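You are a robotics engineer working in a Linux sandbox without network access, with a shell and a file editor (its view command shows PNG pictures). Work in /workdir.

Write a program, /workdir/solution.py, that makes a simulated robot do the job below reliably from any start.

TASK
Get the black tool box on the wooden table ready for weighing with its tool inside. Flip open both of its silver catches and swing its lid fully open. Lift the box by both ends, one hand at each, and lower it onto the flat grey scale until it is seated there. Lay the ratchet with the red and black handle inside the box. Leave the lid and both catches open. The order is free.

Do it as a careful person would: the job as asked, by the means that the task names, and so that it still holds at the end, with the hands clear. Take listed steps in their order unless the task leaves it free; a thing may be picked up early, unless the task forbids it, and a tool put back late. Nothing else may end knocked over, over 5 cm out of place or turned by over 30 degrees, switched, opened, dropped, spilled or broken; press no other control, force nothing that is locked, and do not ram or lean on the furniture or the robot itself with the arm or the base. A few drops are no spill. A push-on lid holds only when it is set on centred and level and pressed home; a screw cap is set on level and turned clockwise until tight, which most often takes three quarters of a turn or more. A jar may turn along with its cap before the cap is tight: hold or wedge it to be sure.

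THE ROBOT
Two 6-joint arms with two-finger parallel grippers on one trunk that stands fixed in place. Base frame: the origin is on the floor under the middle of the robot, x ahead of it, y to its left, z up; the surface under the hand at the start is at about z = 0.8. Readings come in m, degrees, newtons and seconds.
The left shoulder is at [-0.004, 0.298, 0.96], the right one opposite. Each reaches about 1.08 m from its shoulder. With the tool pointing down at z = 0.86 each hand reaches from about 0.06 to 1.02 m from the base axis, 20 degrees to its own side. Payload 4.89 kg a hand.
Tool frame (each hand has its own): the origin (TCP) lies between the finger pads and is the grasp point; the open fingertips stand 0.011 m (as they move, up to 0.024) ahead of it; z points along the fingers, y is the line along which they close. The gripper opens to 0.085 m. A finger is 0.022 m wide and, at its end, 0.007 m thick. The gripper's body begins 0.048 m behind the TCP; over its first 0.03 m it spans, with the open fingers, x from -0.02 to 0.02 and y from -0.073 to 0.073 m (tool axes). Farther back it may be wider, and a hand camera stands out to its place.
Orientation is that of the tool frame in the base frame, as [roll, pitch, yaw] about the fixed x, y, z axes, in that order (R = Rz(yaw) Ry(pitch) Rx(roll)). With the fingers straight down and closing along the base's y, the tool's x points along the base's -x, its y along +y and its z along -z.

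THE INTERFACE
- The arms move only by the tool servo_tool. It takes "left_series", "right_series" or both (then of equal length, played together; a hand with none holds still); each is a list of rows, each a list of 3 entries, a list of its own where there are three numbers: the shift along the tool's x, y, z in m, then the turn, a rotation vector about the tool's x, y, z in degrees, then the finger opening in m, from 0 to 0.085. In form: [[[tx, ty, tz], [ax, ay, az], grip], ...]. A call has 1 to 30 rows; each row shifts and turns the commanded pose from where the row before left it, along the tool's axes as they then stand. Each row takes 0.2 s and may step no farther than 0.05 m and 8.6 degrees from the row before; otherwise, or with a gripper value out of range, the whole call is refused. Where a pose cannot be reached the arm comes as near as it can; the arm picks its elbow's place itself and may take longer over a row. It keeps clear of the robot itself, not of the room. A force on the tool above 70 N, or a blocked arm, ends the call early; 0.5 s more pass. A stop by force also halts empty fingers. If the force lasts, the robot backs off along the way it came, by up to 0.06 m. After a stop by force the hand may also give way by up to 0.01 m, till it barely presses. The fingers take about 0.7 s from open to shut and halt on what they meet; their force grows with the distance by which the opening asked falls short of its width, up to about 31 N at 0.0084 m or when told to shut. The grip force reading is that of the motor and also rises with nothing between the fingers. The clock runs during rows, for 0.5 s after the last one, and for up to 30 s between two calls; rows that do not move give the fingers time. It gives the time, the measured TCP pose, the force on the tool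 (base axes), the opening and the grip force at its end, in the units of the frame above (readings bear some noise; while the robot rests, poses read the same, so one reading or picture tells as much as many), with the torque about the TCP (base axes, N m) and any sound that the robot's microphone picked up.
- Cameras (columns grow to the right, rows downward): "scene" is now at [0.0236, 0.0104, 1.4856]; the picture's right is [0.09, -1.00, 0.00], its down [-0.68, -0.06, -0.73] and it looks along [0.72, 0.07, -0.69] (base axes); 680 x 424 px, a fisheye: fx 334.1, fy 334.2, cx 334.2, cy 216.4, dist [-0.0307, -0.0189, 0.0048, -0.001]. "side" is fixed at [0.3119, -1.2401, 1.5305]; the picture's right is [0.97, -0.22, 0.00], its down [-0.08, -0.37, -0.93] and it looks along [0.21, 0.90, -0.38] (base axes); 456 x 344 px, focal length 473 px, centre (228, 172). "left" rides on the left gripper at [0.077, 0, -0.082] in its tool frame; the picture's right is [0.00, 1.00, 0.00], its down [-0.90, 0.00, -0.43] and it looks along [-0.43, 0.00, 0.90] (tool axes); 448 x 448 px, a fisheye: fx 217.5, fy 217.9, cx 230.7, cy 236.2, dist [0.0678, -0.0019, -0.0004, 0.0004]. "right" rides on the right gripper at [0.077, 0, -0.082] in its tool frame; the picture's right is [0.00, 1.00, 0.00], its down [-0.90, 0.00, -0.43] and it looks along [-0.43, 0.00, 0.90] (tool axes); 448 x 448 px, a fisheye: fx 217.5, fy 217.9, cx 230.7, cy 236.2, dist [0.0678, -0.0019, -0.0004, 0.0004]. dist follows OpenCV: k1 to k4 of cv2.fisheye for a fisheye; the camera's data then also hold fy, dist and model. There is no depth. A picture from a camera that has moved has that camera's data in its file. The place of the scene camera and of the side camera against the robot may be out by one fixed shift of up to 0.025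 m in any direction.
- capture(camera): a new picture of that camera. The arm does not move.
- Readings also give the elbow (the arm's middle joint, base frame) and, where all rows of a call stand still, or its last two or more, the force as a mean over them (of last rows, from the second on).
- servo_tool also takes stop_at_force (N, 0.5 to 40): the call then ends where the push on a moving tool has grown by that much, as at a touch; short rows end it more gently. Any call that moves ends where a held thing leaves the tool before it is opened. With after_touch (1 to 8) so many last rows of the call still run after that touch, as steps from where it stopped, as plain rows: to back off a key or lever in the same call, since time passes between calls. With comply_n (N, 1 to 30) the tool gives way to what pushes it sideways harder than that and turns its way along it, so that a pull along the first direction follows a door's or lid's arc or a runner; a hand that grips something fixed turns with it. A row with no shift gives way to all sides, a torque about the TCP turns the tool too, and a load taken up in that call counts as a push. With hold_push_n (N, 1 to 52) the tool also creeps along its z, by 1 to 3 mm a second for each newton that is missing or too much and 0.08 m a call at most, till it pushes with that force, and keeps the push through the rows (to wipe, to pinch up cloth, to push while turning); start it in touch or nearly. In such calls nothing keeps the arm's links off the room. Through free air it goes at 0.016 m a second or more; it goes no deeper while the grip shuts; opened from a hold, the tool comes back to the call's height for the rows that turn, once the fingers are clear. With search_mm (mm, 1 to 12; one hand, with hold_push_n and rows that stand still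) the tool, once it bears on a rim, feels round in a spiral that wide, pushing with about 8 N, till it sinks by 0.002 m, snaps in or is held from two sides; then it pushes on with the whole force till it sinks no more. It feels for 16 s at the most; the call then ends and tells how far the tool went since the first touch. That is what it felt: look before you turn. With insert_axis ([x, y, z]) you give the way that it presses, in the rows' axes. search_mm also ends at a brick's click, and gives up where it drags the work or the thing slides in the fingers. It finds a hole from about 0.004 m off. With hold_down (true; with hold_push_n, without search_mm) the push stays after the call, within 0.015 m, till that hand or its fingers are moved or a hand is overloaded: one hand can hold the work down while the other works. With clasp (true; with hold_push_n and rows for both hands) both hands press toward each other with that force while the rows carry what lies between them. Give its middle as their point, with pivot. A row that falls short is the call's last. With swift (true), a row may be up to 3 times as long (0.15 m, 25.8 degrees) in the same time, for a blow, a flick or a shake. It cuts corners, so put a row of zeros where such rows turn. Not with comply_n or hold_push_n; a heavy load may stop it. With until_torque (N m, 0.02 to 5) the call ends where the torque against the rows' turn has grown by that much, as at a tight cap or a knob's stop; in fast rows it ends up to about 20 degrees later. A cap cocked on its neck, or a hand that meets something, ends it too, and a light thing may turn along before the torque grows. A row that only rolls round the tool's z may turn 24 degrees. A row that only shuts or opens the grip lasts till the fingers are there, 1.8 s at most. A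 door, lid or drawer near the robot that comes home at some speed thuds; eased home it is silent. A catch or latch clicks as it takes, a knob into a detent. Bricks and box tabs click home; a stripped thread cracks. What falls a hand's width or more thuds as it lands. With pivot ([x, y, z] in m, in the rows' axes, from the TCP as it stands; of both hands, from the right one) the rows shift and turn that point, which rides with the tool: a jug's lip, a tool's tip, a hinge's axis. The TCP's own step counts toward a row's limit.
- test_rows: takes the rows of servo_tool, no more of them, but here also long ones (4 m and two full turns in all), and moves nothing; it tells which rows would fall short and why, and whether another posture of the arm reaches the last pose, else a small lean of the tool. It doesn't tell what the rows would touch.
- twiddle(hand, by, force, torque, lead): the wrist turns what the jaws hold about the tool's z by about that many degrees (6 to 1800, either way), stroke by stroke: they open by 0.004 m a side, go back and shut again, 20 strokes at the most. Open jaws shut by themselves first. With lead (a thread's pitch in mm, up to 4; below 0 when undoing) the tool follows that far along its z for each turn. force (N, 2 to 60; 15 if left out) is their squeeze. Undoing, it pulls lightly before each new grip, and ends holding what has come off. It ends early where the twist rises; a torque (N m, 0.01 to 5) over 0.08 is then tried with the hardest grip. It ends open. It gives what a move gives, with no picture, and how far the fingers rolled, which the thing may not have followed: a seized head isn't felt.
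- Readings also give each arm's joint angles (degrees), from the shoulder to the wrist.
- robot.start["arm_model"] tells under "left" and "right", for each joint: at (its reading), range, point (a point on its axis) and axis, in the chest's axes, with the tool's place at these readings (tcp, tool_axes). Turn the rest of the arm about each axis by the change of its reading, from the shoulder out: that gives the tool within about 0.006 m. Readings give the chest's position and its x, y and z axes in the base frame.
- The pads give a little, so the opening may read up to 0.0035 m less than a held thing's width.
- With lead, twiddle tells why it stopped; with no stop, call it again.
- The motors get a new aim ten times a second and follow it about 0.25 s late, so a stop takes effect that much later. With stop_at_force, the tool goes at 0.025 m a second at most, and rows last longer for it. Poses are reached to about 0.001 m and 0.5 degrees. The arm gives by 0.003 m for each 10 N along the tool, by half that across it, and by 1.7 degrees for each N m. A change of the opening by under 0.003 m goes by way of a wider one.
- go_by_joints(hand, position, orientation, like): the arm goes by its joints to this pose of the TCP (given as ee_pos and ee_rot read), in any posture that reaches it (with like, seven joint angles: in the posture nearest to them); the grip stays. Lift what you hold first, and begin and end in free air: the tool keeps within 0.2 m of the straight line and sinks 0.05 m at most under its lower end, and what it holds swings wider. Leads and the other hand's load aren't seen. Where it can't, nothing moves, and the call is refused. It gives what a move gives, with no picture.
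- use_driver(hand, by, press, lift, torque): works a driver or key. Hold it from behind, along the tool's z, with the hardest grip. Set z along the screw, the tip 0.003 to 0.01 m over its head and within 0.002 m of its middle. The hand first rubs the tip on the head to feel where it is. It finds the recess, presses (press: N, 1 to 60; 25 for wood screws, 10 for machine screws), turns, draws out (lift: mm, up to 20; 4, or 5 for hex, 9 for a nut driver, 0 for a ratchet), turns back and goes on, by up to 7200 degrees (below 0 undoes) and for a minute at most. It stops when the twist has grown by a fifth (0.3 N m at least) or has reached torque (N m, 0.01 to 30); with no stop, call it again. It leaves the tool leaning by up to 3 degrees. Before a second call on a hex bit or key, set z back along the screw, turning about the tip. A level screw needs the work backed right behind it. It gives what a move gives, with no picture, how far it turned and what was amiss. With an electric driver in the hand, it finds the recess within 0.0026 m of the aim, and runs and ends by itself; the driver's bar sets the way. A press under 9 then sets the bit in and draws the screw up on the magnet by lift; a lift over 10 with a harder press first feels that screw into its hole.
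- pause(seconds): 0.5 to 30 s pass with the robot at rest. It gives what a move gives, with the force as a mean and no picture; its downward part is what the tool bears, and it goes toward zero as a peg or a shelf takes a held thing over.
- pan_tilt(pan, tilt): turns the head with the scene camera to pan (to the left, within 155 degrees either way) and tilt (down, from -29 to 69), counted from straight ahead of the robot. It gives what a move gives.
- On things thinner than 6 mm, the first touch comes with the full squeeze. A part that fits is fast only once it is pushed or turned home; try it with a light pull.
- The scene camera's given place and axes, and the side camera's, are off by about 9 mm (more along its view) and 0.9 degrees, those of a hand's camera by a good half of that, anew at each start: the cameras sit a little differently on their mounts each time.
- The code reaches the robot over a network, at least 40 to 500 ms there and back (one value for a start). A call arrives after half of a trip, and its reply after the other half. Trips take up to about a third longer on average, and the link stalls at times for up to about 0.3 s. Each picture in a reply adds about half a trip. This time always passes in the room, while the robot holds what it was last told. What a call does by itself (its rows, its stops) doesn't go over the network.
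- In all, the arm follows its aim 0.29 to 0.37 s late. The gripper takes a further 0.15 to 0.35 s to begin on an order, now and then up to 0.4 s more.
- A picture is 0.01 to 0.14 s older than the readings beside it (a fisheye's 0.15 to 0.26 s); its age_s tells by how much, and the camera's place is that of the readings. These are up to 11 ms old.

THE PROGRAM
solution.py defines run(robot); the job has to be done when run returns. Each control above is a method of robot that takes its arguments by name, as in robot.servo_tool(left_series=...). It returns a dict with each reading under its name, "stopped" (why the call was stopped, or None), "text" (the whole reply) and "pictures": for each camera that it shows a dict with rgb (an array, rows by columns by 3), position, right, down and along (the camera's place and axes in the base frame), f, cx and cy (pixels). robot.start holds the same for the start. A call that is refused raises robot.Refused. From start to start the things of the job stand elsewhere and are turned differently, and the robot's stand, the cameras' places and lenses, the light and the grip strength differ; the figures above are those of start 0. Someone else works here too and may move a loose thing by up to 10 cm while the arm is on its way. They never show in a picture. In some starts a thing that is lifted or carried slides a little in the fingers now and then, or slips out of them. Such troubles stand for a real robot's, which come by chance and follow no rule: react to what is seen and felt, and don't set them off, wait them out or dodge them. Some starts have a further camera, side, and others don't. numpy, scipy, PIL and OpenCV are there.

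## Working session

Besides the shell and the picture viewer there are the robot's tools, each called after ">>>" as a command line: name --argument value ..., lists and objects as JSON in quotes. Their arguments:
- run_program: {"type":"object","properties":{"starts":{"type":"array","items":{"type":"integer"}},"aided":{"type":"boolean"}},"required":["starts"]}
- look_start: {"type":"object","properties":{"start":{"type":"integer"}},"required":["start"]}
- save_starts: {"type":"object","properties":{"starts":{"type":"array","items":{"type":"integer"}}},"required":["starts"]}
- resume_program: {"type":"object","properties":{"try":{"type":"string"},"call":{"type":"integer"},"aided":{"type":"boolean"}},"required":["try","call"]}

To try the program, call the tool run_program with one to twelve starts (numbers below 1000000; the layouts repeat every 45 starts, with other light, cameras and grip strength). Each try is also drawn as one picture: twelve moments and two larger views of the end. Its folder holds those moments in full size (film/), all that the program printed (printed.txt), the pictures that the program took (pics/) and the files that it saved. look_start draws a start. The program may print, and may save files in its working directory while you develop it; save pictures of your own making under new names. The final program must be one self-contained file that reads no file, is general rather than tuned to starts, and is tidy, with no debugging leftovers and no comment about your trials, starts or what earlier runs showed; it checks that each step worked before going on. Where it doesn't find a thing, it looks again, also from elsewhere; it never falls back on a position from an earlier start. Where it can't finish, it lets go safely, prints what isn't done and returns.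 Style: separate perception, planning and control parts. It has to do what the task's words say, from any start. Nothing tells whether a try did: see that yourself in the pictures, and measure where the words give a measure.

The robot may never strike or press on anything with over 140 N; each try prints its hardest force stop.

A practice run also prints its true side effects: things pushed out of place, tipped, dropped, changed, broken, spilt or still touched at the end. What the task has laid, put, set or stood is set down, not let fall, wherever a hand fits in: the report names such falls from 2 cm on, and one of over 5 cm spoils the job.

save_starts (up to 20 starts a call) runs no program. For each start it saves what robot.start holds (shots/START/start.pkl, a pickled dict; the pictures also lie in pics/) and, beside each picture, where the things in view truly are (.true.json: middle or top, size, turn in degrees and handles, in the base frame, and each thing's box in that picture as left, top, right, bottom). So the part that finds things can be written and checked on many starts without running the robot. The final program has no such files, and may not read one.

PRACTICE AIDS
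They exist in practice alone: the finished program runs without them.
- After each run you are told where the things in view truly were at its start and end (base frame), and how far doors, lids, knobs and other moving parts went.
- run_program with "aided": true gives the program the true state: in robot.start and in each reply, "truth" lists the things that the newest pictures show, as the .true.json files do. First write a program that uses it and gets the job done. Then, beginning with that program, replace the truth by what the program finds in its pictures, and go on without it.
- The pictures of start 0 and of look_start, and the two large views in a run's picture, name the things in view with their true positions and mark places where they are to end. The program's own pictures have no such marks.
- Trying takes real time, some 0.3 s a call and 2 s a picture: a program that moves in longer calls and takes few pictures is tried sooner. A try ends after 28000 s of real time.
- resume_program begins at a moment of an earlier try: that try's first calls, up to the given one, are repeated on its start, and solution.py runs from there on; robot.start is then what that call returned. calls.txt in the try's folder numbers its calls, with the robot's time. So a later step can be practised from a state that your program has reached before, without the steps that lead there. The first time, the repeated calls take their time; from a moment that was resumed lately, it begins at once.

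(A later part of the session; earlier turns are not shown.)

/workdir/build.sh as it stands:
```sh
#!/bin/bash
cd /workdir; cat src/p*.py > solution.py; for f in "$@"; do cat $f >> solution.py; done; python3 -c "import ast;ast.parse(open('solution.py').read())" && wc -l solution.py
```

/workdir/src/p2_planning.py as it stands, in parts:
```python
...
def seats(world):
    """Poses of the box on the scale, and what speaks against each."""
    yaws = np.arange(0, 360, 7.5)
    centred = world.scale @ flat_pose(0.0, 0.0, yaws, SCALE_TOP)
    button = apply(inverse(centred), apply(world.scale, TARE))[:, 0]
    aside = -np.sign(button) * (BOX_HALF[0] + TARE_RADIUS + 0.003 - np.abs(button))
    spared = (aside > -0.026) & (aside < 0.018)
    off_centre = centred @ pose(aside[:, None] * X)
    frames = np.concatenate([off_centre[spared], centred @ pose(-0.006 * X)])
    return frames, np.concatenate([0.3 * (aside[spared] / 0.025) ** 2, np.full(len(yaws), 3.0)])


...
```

>>> run_program --starts '[60,61,62,63,64,65,66,67,68,69,70,71]'

```text
start 60: the program ran to its end; ended at 363 s after 136 calls; force stops 0; side effects: none; picture: runs/015_start60/film.png
truly, at the start (base frame, m): left tool box catch middle [1.057, 0.165, 0.918], turned to 0.0 degrees (shut 0.0, open 80.0); right tool box catch middle [1.071, 0.422, 0.918], turned to 0.0 degrees (shut 0.0, open 80.0); tool box lid middle [0.957, 0.3, 0.952], turned to -0.0 degrees (shut 0.0, open 105.0); tool box middle [0.953, 0.3, 0.86], turned 177.0 degrees; parts scale middle [0.639, 0.37, 0.809], turned 65.0 degrees; ratchet middle [0.555, -0.024, 0.816], turned 74.0 degrees
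truly, at the end (base frame, m): left tool box catch middle [0.731, 0.219, 0.905], turned to 80.0 degrees (shut 0.0, open 80.0); right tool box catch middle [0.744, 0.515, 0.905], turned to 80.0 degrees (shut 0.0, open 80.0); tool box lid middle [0.468, 0.379, 1.033], turned to 105.0 degrees (shut 0.0, open 105.0); tool box middle [0.627, 0.372, 0.878], turned 178.0 degrees; parts scale middle [0.639, 0.37, 0.809], turned 65.0 degrees; ratchet middle [0.623, 0.337, 0.838], turned 87.0 degrees; inside of the tool box top [0.627, 0.372, 0.821], turned 178.0 degrees
truly, parts that move: left tool box catch turns from 0 (shut) to 80 (open) degrees: 0 at the start, 0 to 80 on the way, 80 at the end; right tool box catch turns from 0 (shut) to 80 (open) degrees: 0 at the start, 0 to 80 on the way, 80 at the end; tool box lid turns from 0 (shut) to 105 (open) degrees: -0 at the start, -0 to 105 on the way, 105 at the end; parts scale tare button slides from 0 (shut) to 2 (open) mm: -0 at the start, -0 to -0 on the way, -0 at the end
plan: carry(0.41,0.10,150) open ratchet carryS(-0.00,0.01,112) 12s
The open box stands on the scale with the ratchet in it.
calls 136 clock 362.1

start 61: the program ran to its end; ended at 241 s after 97 calls; force stops 0; side effects: none; picture: runs/015_start61/film.png
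truly, at the start (base frame, m): left tool box catch middle [0.756, 0.13, 0.918], turned to 0.0 degrees (shut 0.0, open 80.0); right tool box catch middle [0.749, -0.127, 0.918], turned to 0.0 degrees (shut 0.0, open 80.0); tool box lid middle [0.859, -0.001, 0.952], turned to -0.0 degrees (shut 0.0, open 105.0); tool box middle [0.863, -0.001, 0.86], turned -2.0 degrees; parts scale middle [0.581, -0.102, 0.809], turned -108.0 degrees; ratchet middle [0.701, -0.329, 0.816], turned -95.0 degrees
truly, at the end (base frame, m): left tool box catch middle [0.452, 0.019, 0.905], turned to 80.0 degrees (shut 0.0, open 80.0); right tool box catch middle [0.517, -0.27, 0.905], turned to 80.0 degrees (shut 0.0, open 80.0); tool box lid middle [0.748, -0.066, 1.033], turned to 105.0 degrees (shut 0.0, open 105.0); tool box middle [0.592, -0.101, 0.878], turned 13.0 degrees; parts scale middle [0.581, -0.102, 0.809], turned -108.0 degrees; ratchet middle [0.596, -0.165, 0.838], turned 88.0 degrees; inside of the tool box top [0.592, -0.101, 0.821], turned 13.0 degrees
truly, parts that move: left tool box catch turns from 0 (shut) to 80 (open) degrees: 0 at the start, 0 to 80 on the way, 80 at the end; right tool box catch turns from 0 (shut) to 80 (open) degrees: 0 at the start, 0 to 80 on the way, 80 at the end; tool box lid turns from 0 (shut) to 105 (open) degrees: -0 at the start, -0 to 105 on the way, 105 at the end; parts scale tare button slides from 0 (shut) to 2 (open) mm: -0 at the start, -0 to -0 on the way, -0 at the end
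plan: open ratchet carryS(-0.01,0.01,120) 2s
The open box stands on the scale with the ratchet in it.
calls 97 clock 239.8

start 62: the program ran to its end; ended at 319 s after 124 calls; force stops 0; side effects: none; picture: runs/015_start62/film.png
truly, at the start (base frame, m): left tool box catch middle [0.763, -0.183, 0.918], turned to 0.0 degrees (shut 0.0, open 80.0); right tool box catch middle [1.012, -0.246, 0.918], turned to 0.0 degrees (shut 0.0, open 80.0); tool box lid middle [0.914, -0.111, 0.952], turned to -0.0 degrees (shut 0.0, open 105.0); tool box middle [0.915, -0.107, 0.86], turned 76.0 degrees; parts scale middle [0.934, 0.196, 0.809], turned 16.0 degrees; ratchet middle [0.665, 0.272, 0.816], turned -64.0 degrees
truly, at the end (base frame, m): left tool box catch middle [0.815, 0.343, 0.905], turned to 80.0 degrees (shut 0.0, open 80.0); right tool box catch middle [0.823, 0.046, 0.906], turned to 80.0 degrees (shut 0.0, open 80.0); tool box lid middle [1.089, 0.202, 1.033], turned to 105.0 degrees (shut 0.0, open 105.0); tool box middle [0.93, 0.197, 0.878], turned 2.0 degrees; parts scale middle [0.934, 0.196, 0.809], turned 16.0 degrees; ratchet middle [0.931, 0.227, 0.838], turned 91.0 degrees; inside of the tool box top [0.93, 0.197, 0.821], turned 2.0 degrees
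truly, parts that move: left tool box catch turns from 0 (shut) to 80 (open) degrees: 0 at the start, 0 to 80 on the way, 80 at the end; right tool box catch turns from 0 (shut) to 80 (open) degrees: 0 at the start, 0 to 80 on the way, 80 at the end; tool box lid turns from 0 (shut) to 105 (open) degrees: -0 at the start, -0 to 105 on the way, 105 at the end; parts scale tare button slides from 0 (shut) to 2 (open) mm: -0 at the start, -0 to -0 on the way, -0 at the end
plan: carry(0.81,-0.05,30) open ratchet carryS(0.01,-0.00,165) 4s
The open box stands on the scale with the ratchet in it.
calls 124 clock 319.0

start 63: the program ran to its end; ended at 41 s after 15 calls; force stops 0; side effects: none; picture: runs/015_start63/film.png
truly, at the start (base frame, m): left tool box catch middle [0.834, -0.319, 0.918], turned to 0.0 degrees (shut 0.0, open 80.0); right tool box catch middle [0.906, -0.073, 0.918], turned to 0.0 degrees (shut 0.0, open 80.0); tool box lid middle [0.768, -0.166, 0.952], turned to -0.0 degrees (shut 0.0, open 105.0); tool box middle [0.764, -0.165, 0.86], turned 164.0 degrees; parts scale middle [1.115, -0.296, 0.809], turned -110.0 degrees; ratchet middle [0.983, 0.115, 0.816], turned 72.0 degrees
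truly, at the end (base frame, m): left tool box catch middle [0.834, -0.319, 0.918], turned to 0.0 degrees (shut 0.0, open 80.0); right tool box catch middle [0.906, -0.073, 0.918], turned to 0.0 degrees (shut 0.0, open 80.0); tool box lid middle [0.768, -0.166, 0.952], turned to -0.0 degrees (shut 0.0, open 105.0); tool box middle [0.764, -0.165, 0.86], turned 164.0 degrees; parts scale middle [1.115, -0.296, 0.809], turned -110.0 degrees; ratchet middle [0.983, 0.115, 0.816], turned 72.0 degrees
truly, parts that move: left tool box catch turns from 0 (shut) to 80 (open) degrees: 0 at the start, 0 to 0 on the way, 0 at the end; right tool box catch turns from 0 (shut) to 80 (open) degrees: 0 at the start, 0 to 0 on the way, 0 at the end; tool box lid turns from 0 (shut) to 105 (open) degrees: -0 at the start, -0 to -0 on the way, -0 at the end
plan:  0s
No safe way to go on was found within the arms' reach.
Not done: both catches open, the lid open, the ratchet in the box, the box on the scale.
calls 15 clock 39.4

start 64: the program ran to its end; ended at 365 s after 157 calls; force stops 0; side effects: none; picture: runs/015_start64/film.png
truly, at the start (base frame, m): left tool box catch middle [0.8, 0.385, 0.918], turned to 0.0 degrees (shut 0.0, open 80.0); right tool box catch middle [0.791, 0.128, 0.918], turned to 0.0 degrees (shut 0.0, open 80.0); tool box lid middle [0.902, 0.253, 0.952], turned to -0.0 degrees (shut 0.0, open 105.0); tool box middle [0.906, 0.253, 0.86], turned -2.0 degrees; parts scale middle [0.56, 0.393, 0.809], turned -129.0 degrees; ratchet middle [0.76, -0.204, 0.816], turned -98.0 degrees
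truly, at the end (base frame, m): left tool box catch middle [0.637, 0.566, 0.906], turned to 80.0 degrees (shut 0.0, open 80.0); right tool box catch middle [0.377, 0.423, 0.906], turned to 80.0 degrees (shut 0.0, open 80.0); tool box lid middle [0.637, 0.258, 1.033], turned to 105.0 degrees (shut 0.0, open 105.0); tool box middle [0.56, 0.398, 0.878], turned -61.0 degrees; parts scale middle [0.56, 0.393, 0.809], turned -129.0 degrees; ratchet middle [0.529, 0.382, 0.838], turned 29.0 degrees; inside of the tool box top [0.56, 0.398, 0.822], turned -61.0 degrees
truly, parts that move: left tool box catch turns from 0 (shut) to 80 (open) degrees: 0 at the start, 0 to 80 on the way, 80 at the end; right tool box catch turns from 0 (shut) to 80 (open) degrees: 0 at the start, 0 to 80 on the way, 80 at the end; tool box lid turns from 0 (shut) to 105 (open) degrees: -0 at the start, -0 to 105 on the way, 105 at the end; parts scale tare button slides from 0 (shut) to 2 (open) mm: -0 at the start, -0 to 2 on the way, 2 at the end
plan: open carry(0.41,0.05,0) ratchet carryS(-0.00,0.02,105) 4s
Setback: the box is not borne by both hands.
plan: carryS(-0.00,-0.01,67) 0s
The open box stands on the scale with the ratchet in it.
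calls 157 clock 364.2

start 65: the program ran to its end; ended at 376 s after 133 calls; force stops 0; side effects: none; picture: runs/015_start65/film.png
truly, at the start (base frame, m): left tool box catch middle [0.762, 0.261, 0.918], turned to 0.0 degrees (shut 0.0, open 80.0); right tool box catch middle [0.739, 0.006, 0.918], turned to 0.0 degrees (shut 0.0, open 80.0); tool box lid middle [0.857, 0.124, 0.952], turned to -0.0 degrees (shut 0.0, open 105.0); tool box middle [0.861, 0.124, 0.86], turned -5.0 degrees; parts scale middle [0.522, 0.235, 0.809], turned 99.0 degrees; ratchet middle [0.592, -0.154, 0.816], turned 124.0 degrees
truly, at the end (base frame, m): left tool box catch middle [0.34, 0.301, 0.905], turned to 80.0 degrees (shut 0.0, open 80.0); right tool box catch middle [0.49, 0.045, 0.905], turned to 80.0 degrees (shut 0.0, open 80.0); tool box lid middle [0.648, 0.309, 1.033], turned to 105.0 degrees (shut 0.0, open 105.0); tool box middle [0.511, 0.229, 0.878], turned 30.0 degrees; parts scale middle [0.522, 0.235, 0.809], turned 99.0 degrees; ratchet middle [0.501, 0.248, 0.838], turned 121.0 degrees; inside of the tool box top [0.511, 0.229, 0.821], turned 30.0 degrees
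truly, parts that move: left tool box catch turns from 0 (shut) to 80 (open) degrees: 0 at the start, 0 to 80 on the way, 80 at the end; right tool box catch turns from 0 (shut) to 80 (open) degrees: 0 at the start, 0 to 80 on the way, 80 at the end; tool box lid turns from 0 (shut) to 105 (open) degrees: -0 at the start, -0 to 105 on the way, 105 at the end; parts scale tare button slides from 0 (shut) to 2 (open) mm: -0 at the start, -0 to -0 on the way, -0 at the end
plan: open ratchet carryS(-0.00,0.01,-68) 1s
Setback: the box is not borne by both hands.
plan: carryS(-0.00,0.01,-68) 0s
The open box stands on the scale with the ratchet in it.
calls 133 clock 373.7

start 66: the program ran to its end; ended at 248 s after 102 calls; force stops 0; side effects: none; picture: runs/015_start66/film.png
truly, at the start (base frame, m): left tool box catch middle [0.968, -0.015, 0.918], turned to 0.0 degrees (shut 0.0, open 80.0); right tool box catch middle [0.924, 0.238, 0.918], turned to 0.0 degrees (shut 0.0, open 80.0); tool box lid middle [0.841, 0.093, 0.952], turned to -0.0 degrees (shut 0.0, open 105.0); tool box middle [0.837, 0.093, 0.86], turned -170.0 degrees; parts scale middle [0.568, 0.032, 0.809], turned 160.0 degrees; ratchet middle [0.396, -0.301, 0.816], turned -158.0 degrees
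truly, at the end (base frame, m): left tool box catch middle [0.485, -0.147, 0.905], turned to 80.0 degrees (shut 0.0, open 80.0); right tool box catch middle [0.753, -0.02, 0.905], turned to 80.0 degrees (shut 0.0, open 80.0); tool box lid middle [0.504, 0.161, 1.033], turned to 105.0 degrees (shut 0.0, open 105.0); tool box middle [0.572, 0.017, 0.878], turned 115.0 degrees; parts scale middle [0.568, 0.031, 0.809], turned 160.0 degrees; ratchet middle [0.606, 0.033, 0.838], turned -155.0 degrees; inside of the tool box top [0.572, 0.017, 0.821], turned 115.0 degrees
truly, parts that move: left tool box catch turns from 0 (shut) to 80 (open) degrees: 0 at the start, 0 to 80 on the way, 80 at the end; right tool box catch turns from 0 (shut) to 80 (open) degrees: 0 at the start, 0 to 80 on the way, 80 at the end; tool box lid turns from 0 (shut) to 105 (open) degrees: -0 at the start, -0 to 105 on the way, 105 at the end; parts scale tare button slides from 0 (shut) to 2 (open) mm: -0 at the start, -0 to -0 on the way, -0 at the end
plan: carryS(-0.01,0.01,-45) open ratchet 1s
The open box stands on the scale with the ratchet in it.
calls 102 clock 247.2

start 67: the program ran to its end; ended at 247 s after 97 calls; force stops 0; side effects: none; picture: runs/015_start67/film.png
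truly, at the start (base frame, m): left tool box catch middle [0.753, 0.05, 0.918], turned to 0.0 degrees (shut 0.0, open 80.0); right tool box catch middle [0.808, -0.201, 0.918], turned to 0.0 degrees (shut 0.0, open 80.0); tool box lid middle [0.885, -0.053, 0.952], turned to -0.0 degrees (shut 0.0, open 105.0); tool box middle [0.889, -0.052, 0.86], turned 12.0 degrees; parts scale middle [0.594, 0.068, 0.809], turned -64.0 degrees; ratchet middle [0.661, -0.315, 0.816], turned -57.0 degrees
truly, at the end (base frame, m): left tool box catch middle [0.418, 0.091, 0.905], turned to 80.0 degrees (shut 0.0, open 80.0); right tool box catch middle [0.641, -0.105, 0.905], turned to 80.0 degrees (shut 0.0, open 80.0); tool box lid middle [0.708, 0.196, 1.033], turned to 105.0 degrees (shut 0.0, open 105.0); tool box middle [0.603, 0.076, 0.878], turned 49.0 degrees; parts scale middle [0.594, 0.068, 0.809], turned -64.0 degrees; ratchet middle [0.631, 0.054, 0.838], turned 139.0 degrees; inside of the tool box top [0.603, 0.076, 0.821], turned 49.0 degrees
truly, parts that move: left tool box catch turns from 0 (shut) to 80 (open) degrees: 0 at the start, 0 to 80 on the way, 80 at the end; right tool box catch turns from 0 (shut) to 80 (open) degrees: 0 at the start, 0 to 80 on the way, 80 at the end; tool box lid turns from 0 (shut) to 105 (open) degrees: -0 at the start, -0 to 105 on the way, 105 at the end; parts scale tare button slides from 0 (shut) to 2 (open) mm: -0 at the start, -0 to -0 on the way, -0 at the end
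plan: open carryS(-0.00,0.01,112) ratchet 2s
The open box stands on the scale with the ratchet in it.
calls 97 clock 246.5

start 68: the program ran to its end; ended at 262 s after 107 calls; force stops 0; side effects: none; picture: runs/015_start68/film.png
truly, at the start (base frame, m): left tool box catch middle [0.554, -0.062, 0.918], turned to 0.0 degrees (shut 0.0, open 80.0); right tool box catch middle [0.81, -0.082, 0.918], turned to 0.0 degrees (shut 0.0, open 80.0); tool box lid middle [0.691, 0.035, 0.952], turned to -0.0 degrees (shut 0.0, open 105.0); tool box middle [0.691, 0.039, 0.86], turned 85.0 degrees; parts scale middle [0.334, 0.115, 0.809], turned 141.0 degrees; ratchet middle [0.304, -0.176, 0.816], turned -180.0 degrees
truly, at the end (base frame, m): left tool box catch middle [0.157, 0.039, 0.905], turned to 80.0 degrees (shut 0.0, open 80.0); right tool box catch middle [0.441, -0.046, 0.905], turned to 80.0 degrees (shut 0.0, open 80.0); tool box lid middle [0.376, 0.255, 1.033], turned to 105.0 degrees (shut 0.0, open 105.0); tool box middle [0.331, 0.102, 0.878], turned 73.0 degrees; parts scale middle [0.334, 0.115, 0.809], turned 141.0 degrees; ratchet middle [0.294, 0.115, 0.838], turned -16.0 degrees; inside of the tool box top [0.331, 0.102, 0.821], turned 73.0 degrees
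truly, parts that move: left tool box catch turns from 0 (shut) to 80 (open) degrees: 0 at the start, 0 to 80 on the way, 80 at the end; right tool box catch turns from 0 (shut) to 80 (open) degrees: 0 at the start, 0 to 80 on the way, 80 at the end; tool box lid turns from 0 (shut) to 105 (open) degrees: -0 at the start, -0 to 105 on the way, 105 at the end; parts scale tare button slides from 0 (shut) to 2 (open) mm: -0 at the start, -0 to -0 on the way, -0 at the end
plan: open ratchet carryS(-0.00,0.01,-67) 1s
The open box stands on the scale with the ratchet in it.
calls 107 clock 261.6

start 69: the program ran to its end; ended at 247 s after 98 calls; force stops 0; side effects: none; picture: runs/015_start69/film.png
truly, at the start (base frame, m): left tool box catch middle [0.762, 0.328, 0.918], turned to 0.0 degrees (shut 0.0, open 80.0); right tool box catch middle [0.741, 0.072, 0.918], turned to 0.0 degrees (shut 0.0, open 80.0); tool box lid middle [0.858, 0.191, 0.952], turned to -0.0 degrees (shut 0.0, open 105.0); tool box middle [0.862, 0.191, 0.86], turned -5.0 degrees; parts scale middle [0.494, 0.271, 0.809], turned 59.0 degrees; ratchet middle [0.481, -0.225, 0.816], turned 66.0 degrees
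truly, at the end (base frame, m): left tool box catch middle [0.321, 0.363, 0.905], turned to 80.0 degrees (shut 0.0, open 80.0); right tool box catch middle [0.43, 0.087, 0.905], turned to 80.0 degrees (shut 0.0, open 80.0); tool box lid middle [0.626, 0.324, 1.033], turned to 105.0 degrees (shut 0.0, open 105.0); tool box middle [0.478, 0.265, 0.878], turned 21.0 degrees; parts scale middle [0.494, 0.271, 0.809], turned 59.0 degrees; ratchet middle [0.489, 0.234, 0.838], turned 113.0 degrees; inside of the tool box top [0.478, 0.265, 0.821], turned 21.0 degrees
truly, parts that move: left tool box catch turns from 0 (shut) to 80 (open) degrees: 0 at the start, 0 to 80 on the way, 80 at the end; right tool box catch turns from 0 (shut) to 80 (open) degrees: 0 at the start, 0 to 80 on the way, 80 at the end; tool box lid turns from 0 (shut) to 105 (open) degrees: -0 at the start, -0 to 105 on the way, 105 at the end; parts scale tare button slides from 0 (shut) to 2 (open) mm: -0 at the start, -0 to -0 on the way, -0 at the end
plan: open ratchet carryS(-0.01,0.01,-38) 1s
The open box stands on the scale with the ratchet in it.
calls 98 clock 246.4

start 70: the program ran to its end; ended at 314 s after 129 calls; force stops 0; side effects: none; picture: runs/015_start70/film.png
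truly, at the start (base frame, m): left tool box catch middle [0.781, 0.181, 0.918], turned to 0.0 degrees (shut 0.0, open 80.0); right tool box catch middle [1.036, 0.206, 0.918], turned to 0.0 degrees (shut 0.0, open 80.0); tool box lid middle [0.898, 0.3, 0.952], turned to -0.0 degrees (shut 0.0, open 105.0); tool box middle [0.898, 0.304, 0.86], turned 95.0 degrees; parts scale middle [0.478, 0.28, 0.809], turned 155.0 degrees; ratchet middle [0.418, -0.243, 0.816], turned 141.0 degrees
truly, at the end (base frame, m): left tool box catch middle [0.322, 0.167, 0.905], turned to 80.0 degrees (shut 0.0, open 80.0); right tool box catch middle [0.618, 0.15, 0.905], turned to 80.0 degrees (shut 0.0, open 80.0); tool box lid middle [0.486, 0.428, 1.033], turned to 105.0 degrees (shut 0.0, open 105.0); tool box middle [0.477, 0.269, 0.878], turned 87.0 degrees; parts scale middle [0.478, 0.28, 0.809], turned 155.0 degrees; ratchet middle [0.511, 0.268, 0.838], turned 177.0 degrees; inside of the tool box top [0.477, 0.269, 0.821], turned 87.0 degrees
truly, parts that move: left tool box catch turns from 0 (shut) to 80 (open) degrees: 0 at the start, 0 to 80 on the way, 80 at the end; right tool box catch turns from 0 (shut) to 80 (open) degrees: 0 at the start, 0 to 80 on the way, 80 at the end; tool box lid turns from 0 (shut) to 105 (open) degrees: -0 at the start, -0 to 105 on the way, 105 at the end; parts scale tare button slides from 0 (shut) to 2 (open) mm: -0 at the start, -0 to -0 on the way, -0 at the end
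plan: carry(0.71,0.05,60) open ratchet carryS(-0.00,0.01,-68) 7s
The open box stands on the scale with the ratchet in it.
calls 129 clock 313.8

start 71: the program ran to its end; ended at 246 s after 102 calls; force stops 0; side effects: none; picture: runs/015_start71/film.png
truly, at the start (base frame, m): left tool box catch middle [0.748, 0.25, 0.918], turned to 0.0 degrees (shut 0.0, open 80.0); right tool box catch middle [0.83, 0.007, 0.918], turned to 0.0 degrees (shut 0.0, open 80.0); tool box lid middle [0.89, 0.163, 0.952], turned to -0.0 degrees (shut 0.0, open 105.0); tool box middle [0.894, 0.164, 0.86], turned 18.0 degrees; parts scale middle [0.553, 0.244, 0.809], turned 104.0 degrees; ratchet middle [0.5, -0.169, 0.816], turned 18.0 degrees
truly, at the end (base frame, m): left tool box catch middle [0.362, 0.266, 0.905], turned to 80.0 degrees (shut 0.0, open 80.0); right tool box catch middle [0.569, 0.053, 0.905], turned to 80.0 degrees (shut 0.0, open 80.0); tool box lid middle [0.659, 0.348, 1.033], turned to 105.0 degrees (shut 0.0, open 105.0); tool box middle [0.545, 0.237, 0.878], turned 44.0 degrees; parts scale middle [0.553, 0.244, 0.809], turned 104.0 degrees; ratchet middle [0.57, 0.213, 0.838], turned 134.0 degrees; inside of the tool box top [0.545, 0.237, 0.821], turned 44.0 degrees
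truly, parts that move: left tool box catch turns from 0 (shut) to 80 (open) degrees: 0 at the start, 0 to 80 on the way, 80 at the end; right tool box catch turns from 0 (shut) to 80 (open) degrees: 0 at the start, 0 to 80 on the way, 80 at the end; tool box lid turns from 0 (shut) to 105 (open) degrees: -0 at the start, -0 to 105 on the way, 105 at the end; parts scale tare button slides from 0 (shut) to 2 (open) mm: -0 at the start, -0 to -0 on the way, -0 at the end
plan: carryS(-0.01,0.01,-60) open ratchet 2s
The open box stands on the scale with the ratchet in it.
calls 102 clock 245.1
```

```bash
cd /workdir; for s in 64 65; do echo "=== $s"; grep -v Tracker.update runs/015_start$s/trace.txt | grep -B26 -A10 "SETBACK" | cut -c1-250; done
```

```text
=== 64
  #94 pic right
Eyes.search_ratchet -> True in=True (0.4109 0.0143 90.2)
Job.carry
  #95 t252 n16 l [0.449 0.244 1.028] F[ 0.2  0.2 -0.2] M[0.   0.   0.02] w0.0450 
  #96 t256 n18 r [ 0.45  -0.15   1.026] F[ 0.1 -0.3 -0. ] M[-0.04  0.    0.02] w0.0447 
  #97 pic scene
  #98 pic left
  #99 pic right
Eyes.follow_box -> True lid 105 (0.4108 0.0481 0.2) sp0.6
Eyes.search_scale -> True (0.5593 0.3939 -129.3)
Porter.take
  #100 t263 n11 l [0.45  0.246 0.91 ] F[-0.2  0.  -0.1] M[ 0.03  0.01 -0.02] w0.0450 r [ 0.451 -0.15   0.905] F[ 0.1 -0.   0.1] M[-0.01 -0.01 -0.03] w0.0447 
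  #101 t264 n1 l [0.45  0.245 0.909] F[-1.  -0.4  0.3] M[0.02 0.02 0.  ] w0.0450 r [ 0.45  -0.15   0.904] F[ 0.7 -0.4 -0.3] M[-0.03 -0.02 -0.01] w0.0447 
  #102 t267 n1 l [0.45  0.245 0.909] F[ 0.3  0.  -0.1] M[-0.85  0.12  0.3 ] w0.0156 r [ 0.45  -0.15   0.904] F[-0.4  1.6  0.3] M[0.   0.2  0.04] w0.0037 
  #103 t269 n9 l [0.45  0.244 0.926] F[  0.4  -0.4 -11.9] M[-0.85  0.    0.29] w0.0137 r [ 0.45  -0.149  0.919] F[-0.6  0.2 -6. ] M[ 0.43  0.02 -0.17] w0.0043 
  #104 t271 n4 l [0.45  0.244 0.922] F[  0.3  -1.8 -11.5] M[-0.85  0.06  0.31] w0.0137 r [ 0.451 -0.15   0.919] F[-0.5  1.7 -4.4] M[ 0.53 -0.08 -0.23] w0.0041 
  #105 t273 n4 l [0.45  0.244 0.919] F[ -0.    1.3 -10.4] M[-0.83  0.01  0.26] w0.0140 r [ 0.451 -0.15   0.919] F[-0.2  1.2 -0.2] M[ 0.29  0.04 -0.21] w0.0041 
  #106 t274 n4 l [0.45  0.244 0.916] F[  0.3  -0.1 -10.1] M[-0.89 -0.03  0.27] w0.0140 r [ 0.45  -0.15   0.919] F[ 0.6  3.1 -0.4] M[ 0.18  0.25 -0.25] w0.0041 
  #107 t276 n4 l [0.451 0.244 0.912] F[  0.2  -2.1 -10. ] M[-0.87  0.03  0.21] w0.0145 r [ 0.45  -0.149  0.919] F[0.1 3.6 0.1] M[ 0.11 -0.02 -0.2 ] w0.0041 
  #108 t277 n4 l [0.45  0.244 0.91 ] F[-0.5 -0.3 -7.6] M[-0.9   0.37  0.17] w0.0148 r [ 0.45  -0.15   0.919] F[-0.1  3.4 -0.4] M[ 0.07 -0.24 -0.25] w0.0041 
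  #109 t279 n4 l [0.45  0.244 0.91 ] F[-1.4  1.7  0. ] M[-0.84  0.18  0.16] w0.0148 r [ 0.45  -0.15   0.919] F[ 0.4  3.4 -0. ] M[ 0.09  0.11 -0.22] w0.0041 
Porter.lower -> [0.001 0.015]
Porter.leave
  #110 t281 n1 l [0.45  0.244 0.91 ] F[-0.1  0.4  0.1] M[0.01 0.01 0.  ] w0.0454 r [ 0.45  -0.15   0.921] F[-0.   0.4 -0.8] M[-0.01 -0.01  0.02] w0.0451 
  #111 t282 n1 l [0.45  0.244 0.91 ] F[0.3 0.1 0.2] M[ 0.02  0.   -0.04] w0.0454 r [ 0.45 -0.15  0.92] F[ 0.1 -0.3  0.1] M[ 0.    0.   -0.03] w0.0451 
  #112 t285 n10 l [0.45  0.243 1.026] F[-0.3  0.2  0. ] M[-0.01  0.02 -0.01] w0.0454 r [ 0.449 -0.149  1.043] F[ 0.  -0.5  0.4] M[-0.01  0.02  0.02] w0.0451 
SETBACK the box is not borne by both hands
Job.let_go
Job.survey
  #113 t288 n11 l [0.298 0.268 1.259] F[-0.3  0.1  0.2] M[ 0.05  0.01 -0.01] w0.0851 
  #114 t291 n13 r [ 0.299 -0.269  1.26 ] F[-0.4 -0.2  0. ] M[0.01 0.   0.  ] w0.0848 
  #116 pic scene
  #117 pic left
  #118 pic right
Eyes.search_box -> True lid 105 (0.4105 0.0487 -0.1) sp0.7
Eyes.search_scale -> True (0.5618 0.3926 -128.1)
Eyes.search_ratchet -> True in=True (0.4089 0.0101 89.2)
=== 65
  #66 t210 n11 l [0.915 0.317 0.904] F[-0.  -0.1 -0.1] M[ 0.04  0.   -0.03] w0.0449 r [ 0.88  -0.077  0.904] F[ 0.2 -0.2  0.2] M[-0.02  0.    0.02] w0.0451 
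  #67 t211 n1 l [0.916 0.317 0.904] F[-0.3  0.  -0.3] M[-0.03  0.    0.01] w0.0449 r [ 0.88  -0.077  0.904] F[ 0.2 -0.4  0.4] M[0.02 0.01 0.02] w0.0451 
  #68 t213 n1 l [0.916 0.318 0.904] F[0.1 0.3 0. ] M[0.   0.21 0.07] w0.0038 r [ 0.88  -0.077  0.904] F[-0.2  0.3  0.2] M[0.01 0.12 0.06] w0.0039 
  #69 t217 n9 l [0.917 0.318 0.924] F[ -0.2  -1.9 -12.7] M[-0.02  0.11 -0.01] w0.0038 r [ 0.882 -0.077  0.923] F[  0.2   1.7 -11.9] M[0.06 0.01 0.  ] w0.0039 
  #70 t221 n10 l [0.917 0.318 0.951] F[ -0.1  -0.5 -12.6] M[-0.03  0.11 -0.04] w0.0038 r [ 0.881 -0.077  0.951] F[  0.2   0.4 -12. ] M[ 0.02  0.01 -0.06] w0.0039 
  #71 t225 n14 l [0.822 0.345 0.953] F[ 0.1  0.3 -0.2] M[ 0.03  0.01 -0.01] w0.0000 r [ 0.834 -0.053  0.95 ] F[  0.5  -2.8 -13. ] M[-0.71 -0.14 -0.22] w0.0060 ['stopped in row 14 (left hand): the held thing left the tool; the commanded pose is now th
  #72 t227 n4 l [0.822 0.345 0.953] F[ 0.1 -0.2  0.2] M[0.04 0.   0.  ] w0.0000 r [ 0.835 -0.054  0.947] F[  0.5  -3.8 -12.3] M[-0.72 -0.09 -0.21] w0.0054 
  #73 t229 n4 l [0.822 0.345 0.953] F[ 0.2 -0.1  0.3] M[-0.01  0.   -0.01] w0.0000 r [ 0.836 -0.054  0.943] F[  0.9  -3.4 -12.6] M[-0.74 -0.04 -0.22] w0.0051 
  #74 t231 n4 l [0.822 0.345 0.953] F[0.1 0.1 0.4] M[ 0.   -0.02  0.03] w0.0000 r [ 0.835 -0.054  0.939] F[  0.7  -3.2 -12.6] M[-0.68 -0.11 -0.36] w0.0044 
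  #75 t233 n4 l [0.822 0.345 0.953] F[-0.1  0.2  0.1] M[-0.01  0.01 -0.01] w0.0000 r [ 0.836 -0.054  0.935] F[  1.   -3.3 -12.6] M[-0.64 -0.06 -0.36] w0.0041 
  #76 t234 n4 l [0.822 0.345 0.953] F[ 0.1 -0.   0. ] M[ 0.   -0.02  0.01] w0.0000 r [ 0.835 -0.054  0.931] F[  1.2  -3.7 -12.1] M[-0.43 -0.05 -0.4 ] w0.0041 
  #77 t236 n4 l [0.822 0.345 0.953] F[0.2 0.2 0. ] M[ 0.    0.05 -0.03] w0.0000 r [ 0.835 -0.054  0.927] F[  0.8  -3.8 -11.4] M[-0.2  -0.09 -0.41] w0.0041 
  #78 t238 n4 l [0.822 0.345 0.953] F[ 0.  -0.2 -0.1] M[-0.02  0.   -0.01] w0.0000 r [ 0.835 -0.053  0.924] F[  0.7  -4.  -11.1] M[-0.02  0.   -0.33] w0.0041 
  #79 t240 n4 l [0.822 0.345 0.953] F[0.1 0.  0.2] M[-0.02  0.   -0.01] w0.0000 r [ 0.836 -0.053  0.921] F[  1.   -4.2 -10.7] M[ 0.03  0.12 -0.32] w0.0041 
  #80 t242 n4 l [0.822 0.345 0.953] F[0.2 0.1 0. ] M[ 0.03 -0.01  0.01] w0.0000 r [ 0.836 -0.054  0.917] F[  1.   -4.6 -10.6] M[ 0.04  0.01 -0.35] w0.0041 
  #81 t244 n4 l [0.822 0.345 0.953] F[-0.4 -0.2 -0.1] M[-0.01  0.01  0.  ] w0.0000 r [ 0.836 -0.053  0.914] F[  1.3  -4.8 -10. ] M[ 0.26  0.1  -0.44] w0.0041 
  #82 t246 n4 l [0.822 0.345 0.953] F[0.1 0.1 0.1] M[ 0.02  0.   -0.01] w0.0000 r [ 0.836 -0.053  0.912] F[  1.1  -4.4 -10.1] M[ 0.32 -0.21 -0.42] w0.0042 
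  #83 t249 n4 l [0.822 0.345 0.953] F[-0.  -0.  -0.1] M[-0.02 -0.02  0.05] w0.0000 r [ 0.836 -0.053  0.91 ] F[ 0.  -4.1 -5.2] M[ 0.4   0.33 -0.36] w0.0042 
  #84 t251 n4 l [0.822 0.345 0.953] F[ 0.2  0.  -0. ] M[0.01 0.   0.  ] w0.0000 r [ 0.836 -0.053  0.91 ] F[ 1.5 -3.3 -3.7] M[ 0.38 -0.03 -0.37] w0.0042 
  #85 t253 n4 l [0.822 0.345 0.953] F[0.2 0.1 0.2] M[-0.02 -0.02 -0.01] w0.0000 r [ 0.836 -0.053  0.91 ] F[ 1.3 -3.8 -1.9] M[ 0.36 -0.3  -0.4 ] w0.0042 
  #86 t255 n4 l [0.822 0.345 0.953] F[ 0.1 -0.   0. ] M[-0.02  0.03  0.03] w0.0000 r [ 0.836 -0.053  0.91 ] F[ 0.9 -6.3 -0.2] M[ 0.39  0.31 -0.34] w0.0042 
Porter.lower -> [0.049 0.007]
Porter.leave
  #87 t258 n1 l [0.823 0.345 0.952] F[-0.2 -0.1 -0. ] M[ 0.   -0.01 -0.01] w0.0450 r [ 0.836 -0.052  0.91 ] F[-0.1 -0.1 -1.5] M[-0.02 -0.04  0.01] w0.0449 
  #88 t260 n1 l [0.823 0.345 0.952] F[-0.2  0.1 -0.1] M[ 0.03 -0.02  0.01] w0.0450 r [ 0.836 -0.052  0.91 ] F[-0.1 -0.2  0.1] M[0.04 0.03 0.01] w0.0449 
  #89 t263 n10 l [0.822 0.345 1.075] F[-0.2 -0.   0.2] M[ 0.    0.   -0.02] w0.0450 r [ 0.835 -0.047  1.026] F[-0.2 -0.2  0.4] M[0.02 0.01 0.  ] w0.0449 
SETBACK the box is not borne by both hands
Job.let_go
Job.survey
  #90 t269 n26 l [0.3   0.27  1.258] F[-0.7  0.3 -0.2] M[0.03 0.   0.  ] w0.0850 
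  #91 t275 n25 r [ 0.302 -0.28   1.255] F[-0.1 -0.   0.1] M[-0.02 -0.02  0.01] w0.0849 
  #93 pic scene
  #94 pic left
  #95 pic right
Eyes.search_box -> True lid 105 (0.7974 0.1435 1.1) sp1.5
Eyes.search_scale -> True (0.5223 0.2346 98.8)
Eyes.search_ratchet -> False in=True (0.8014 0.1619 89.4)
```

View /workdir/runs/015_start64/film.png

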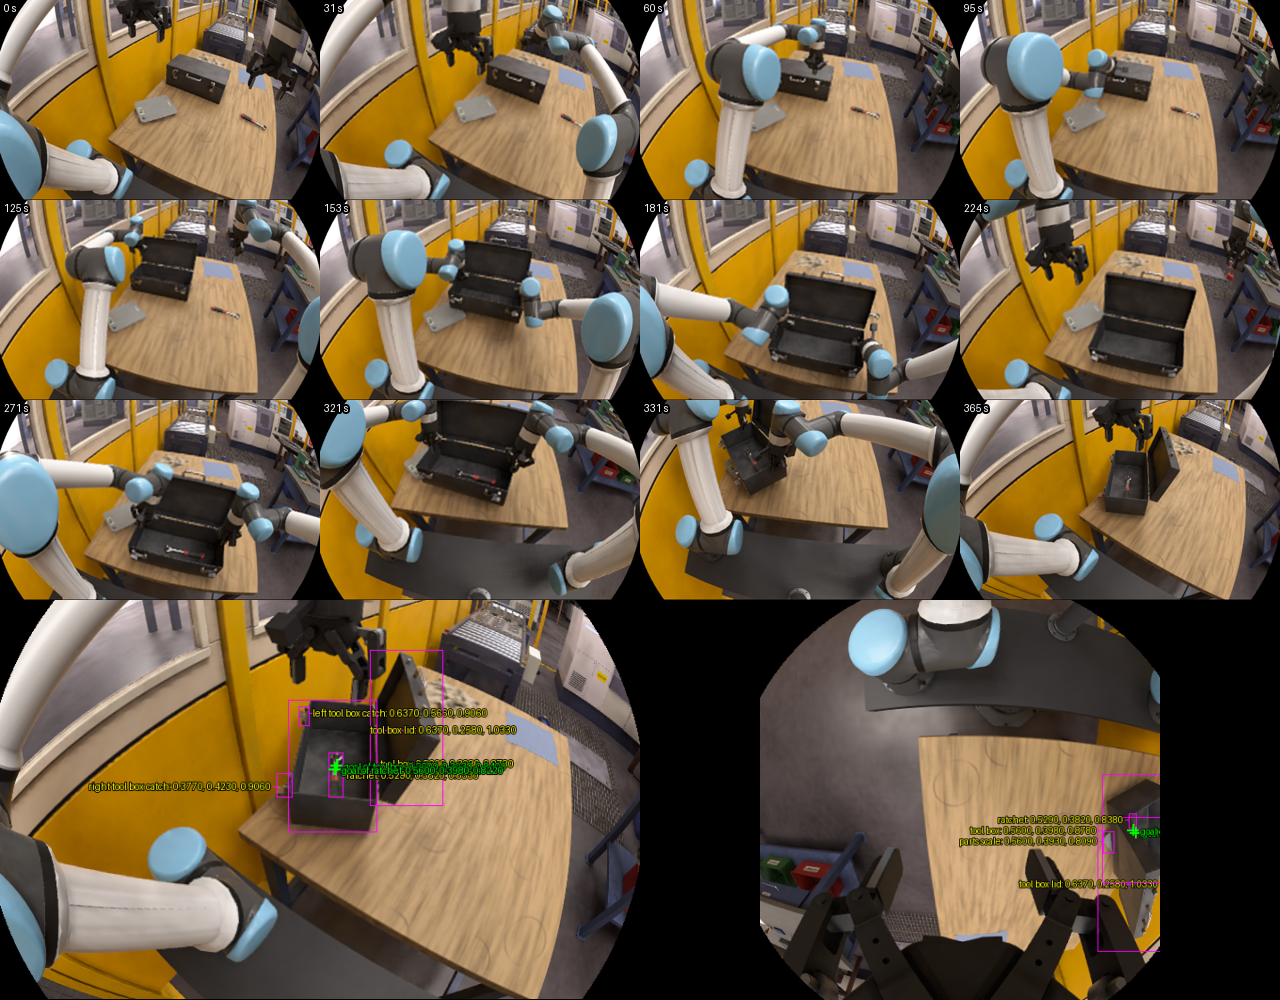

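```bash
cd /workdir; sed -i 's/np.full(len(yaws), 3.0)/np.full(len(yaws), 12.0)/' src/p2_planning.py; python3 - <<'E'
s=open('/workdir/src/p2_planning.py').read()
s=s.replace('"""Poses of the box on the scale, and what speaks against each."""','"""Poses of the box on the scale, and what speaks against each; it is to spare the tare button."""')
open('/workdir/src/p2_planning.py','w').write(s)
E
./build.sh dev.py
```

```text
2251 solution.py
```

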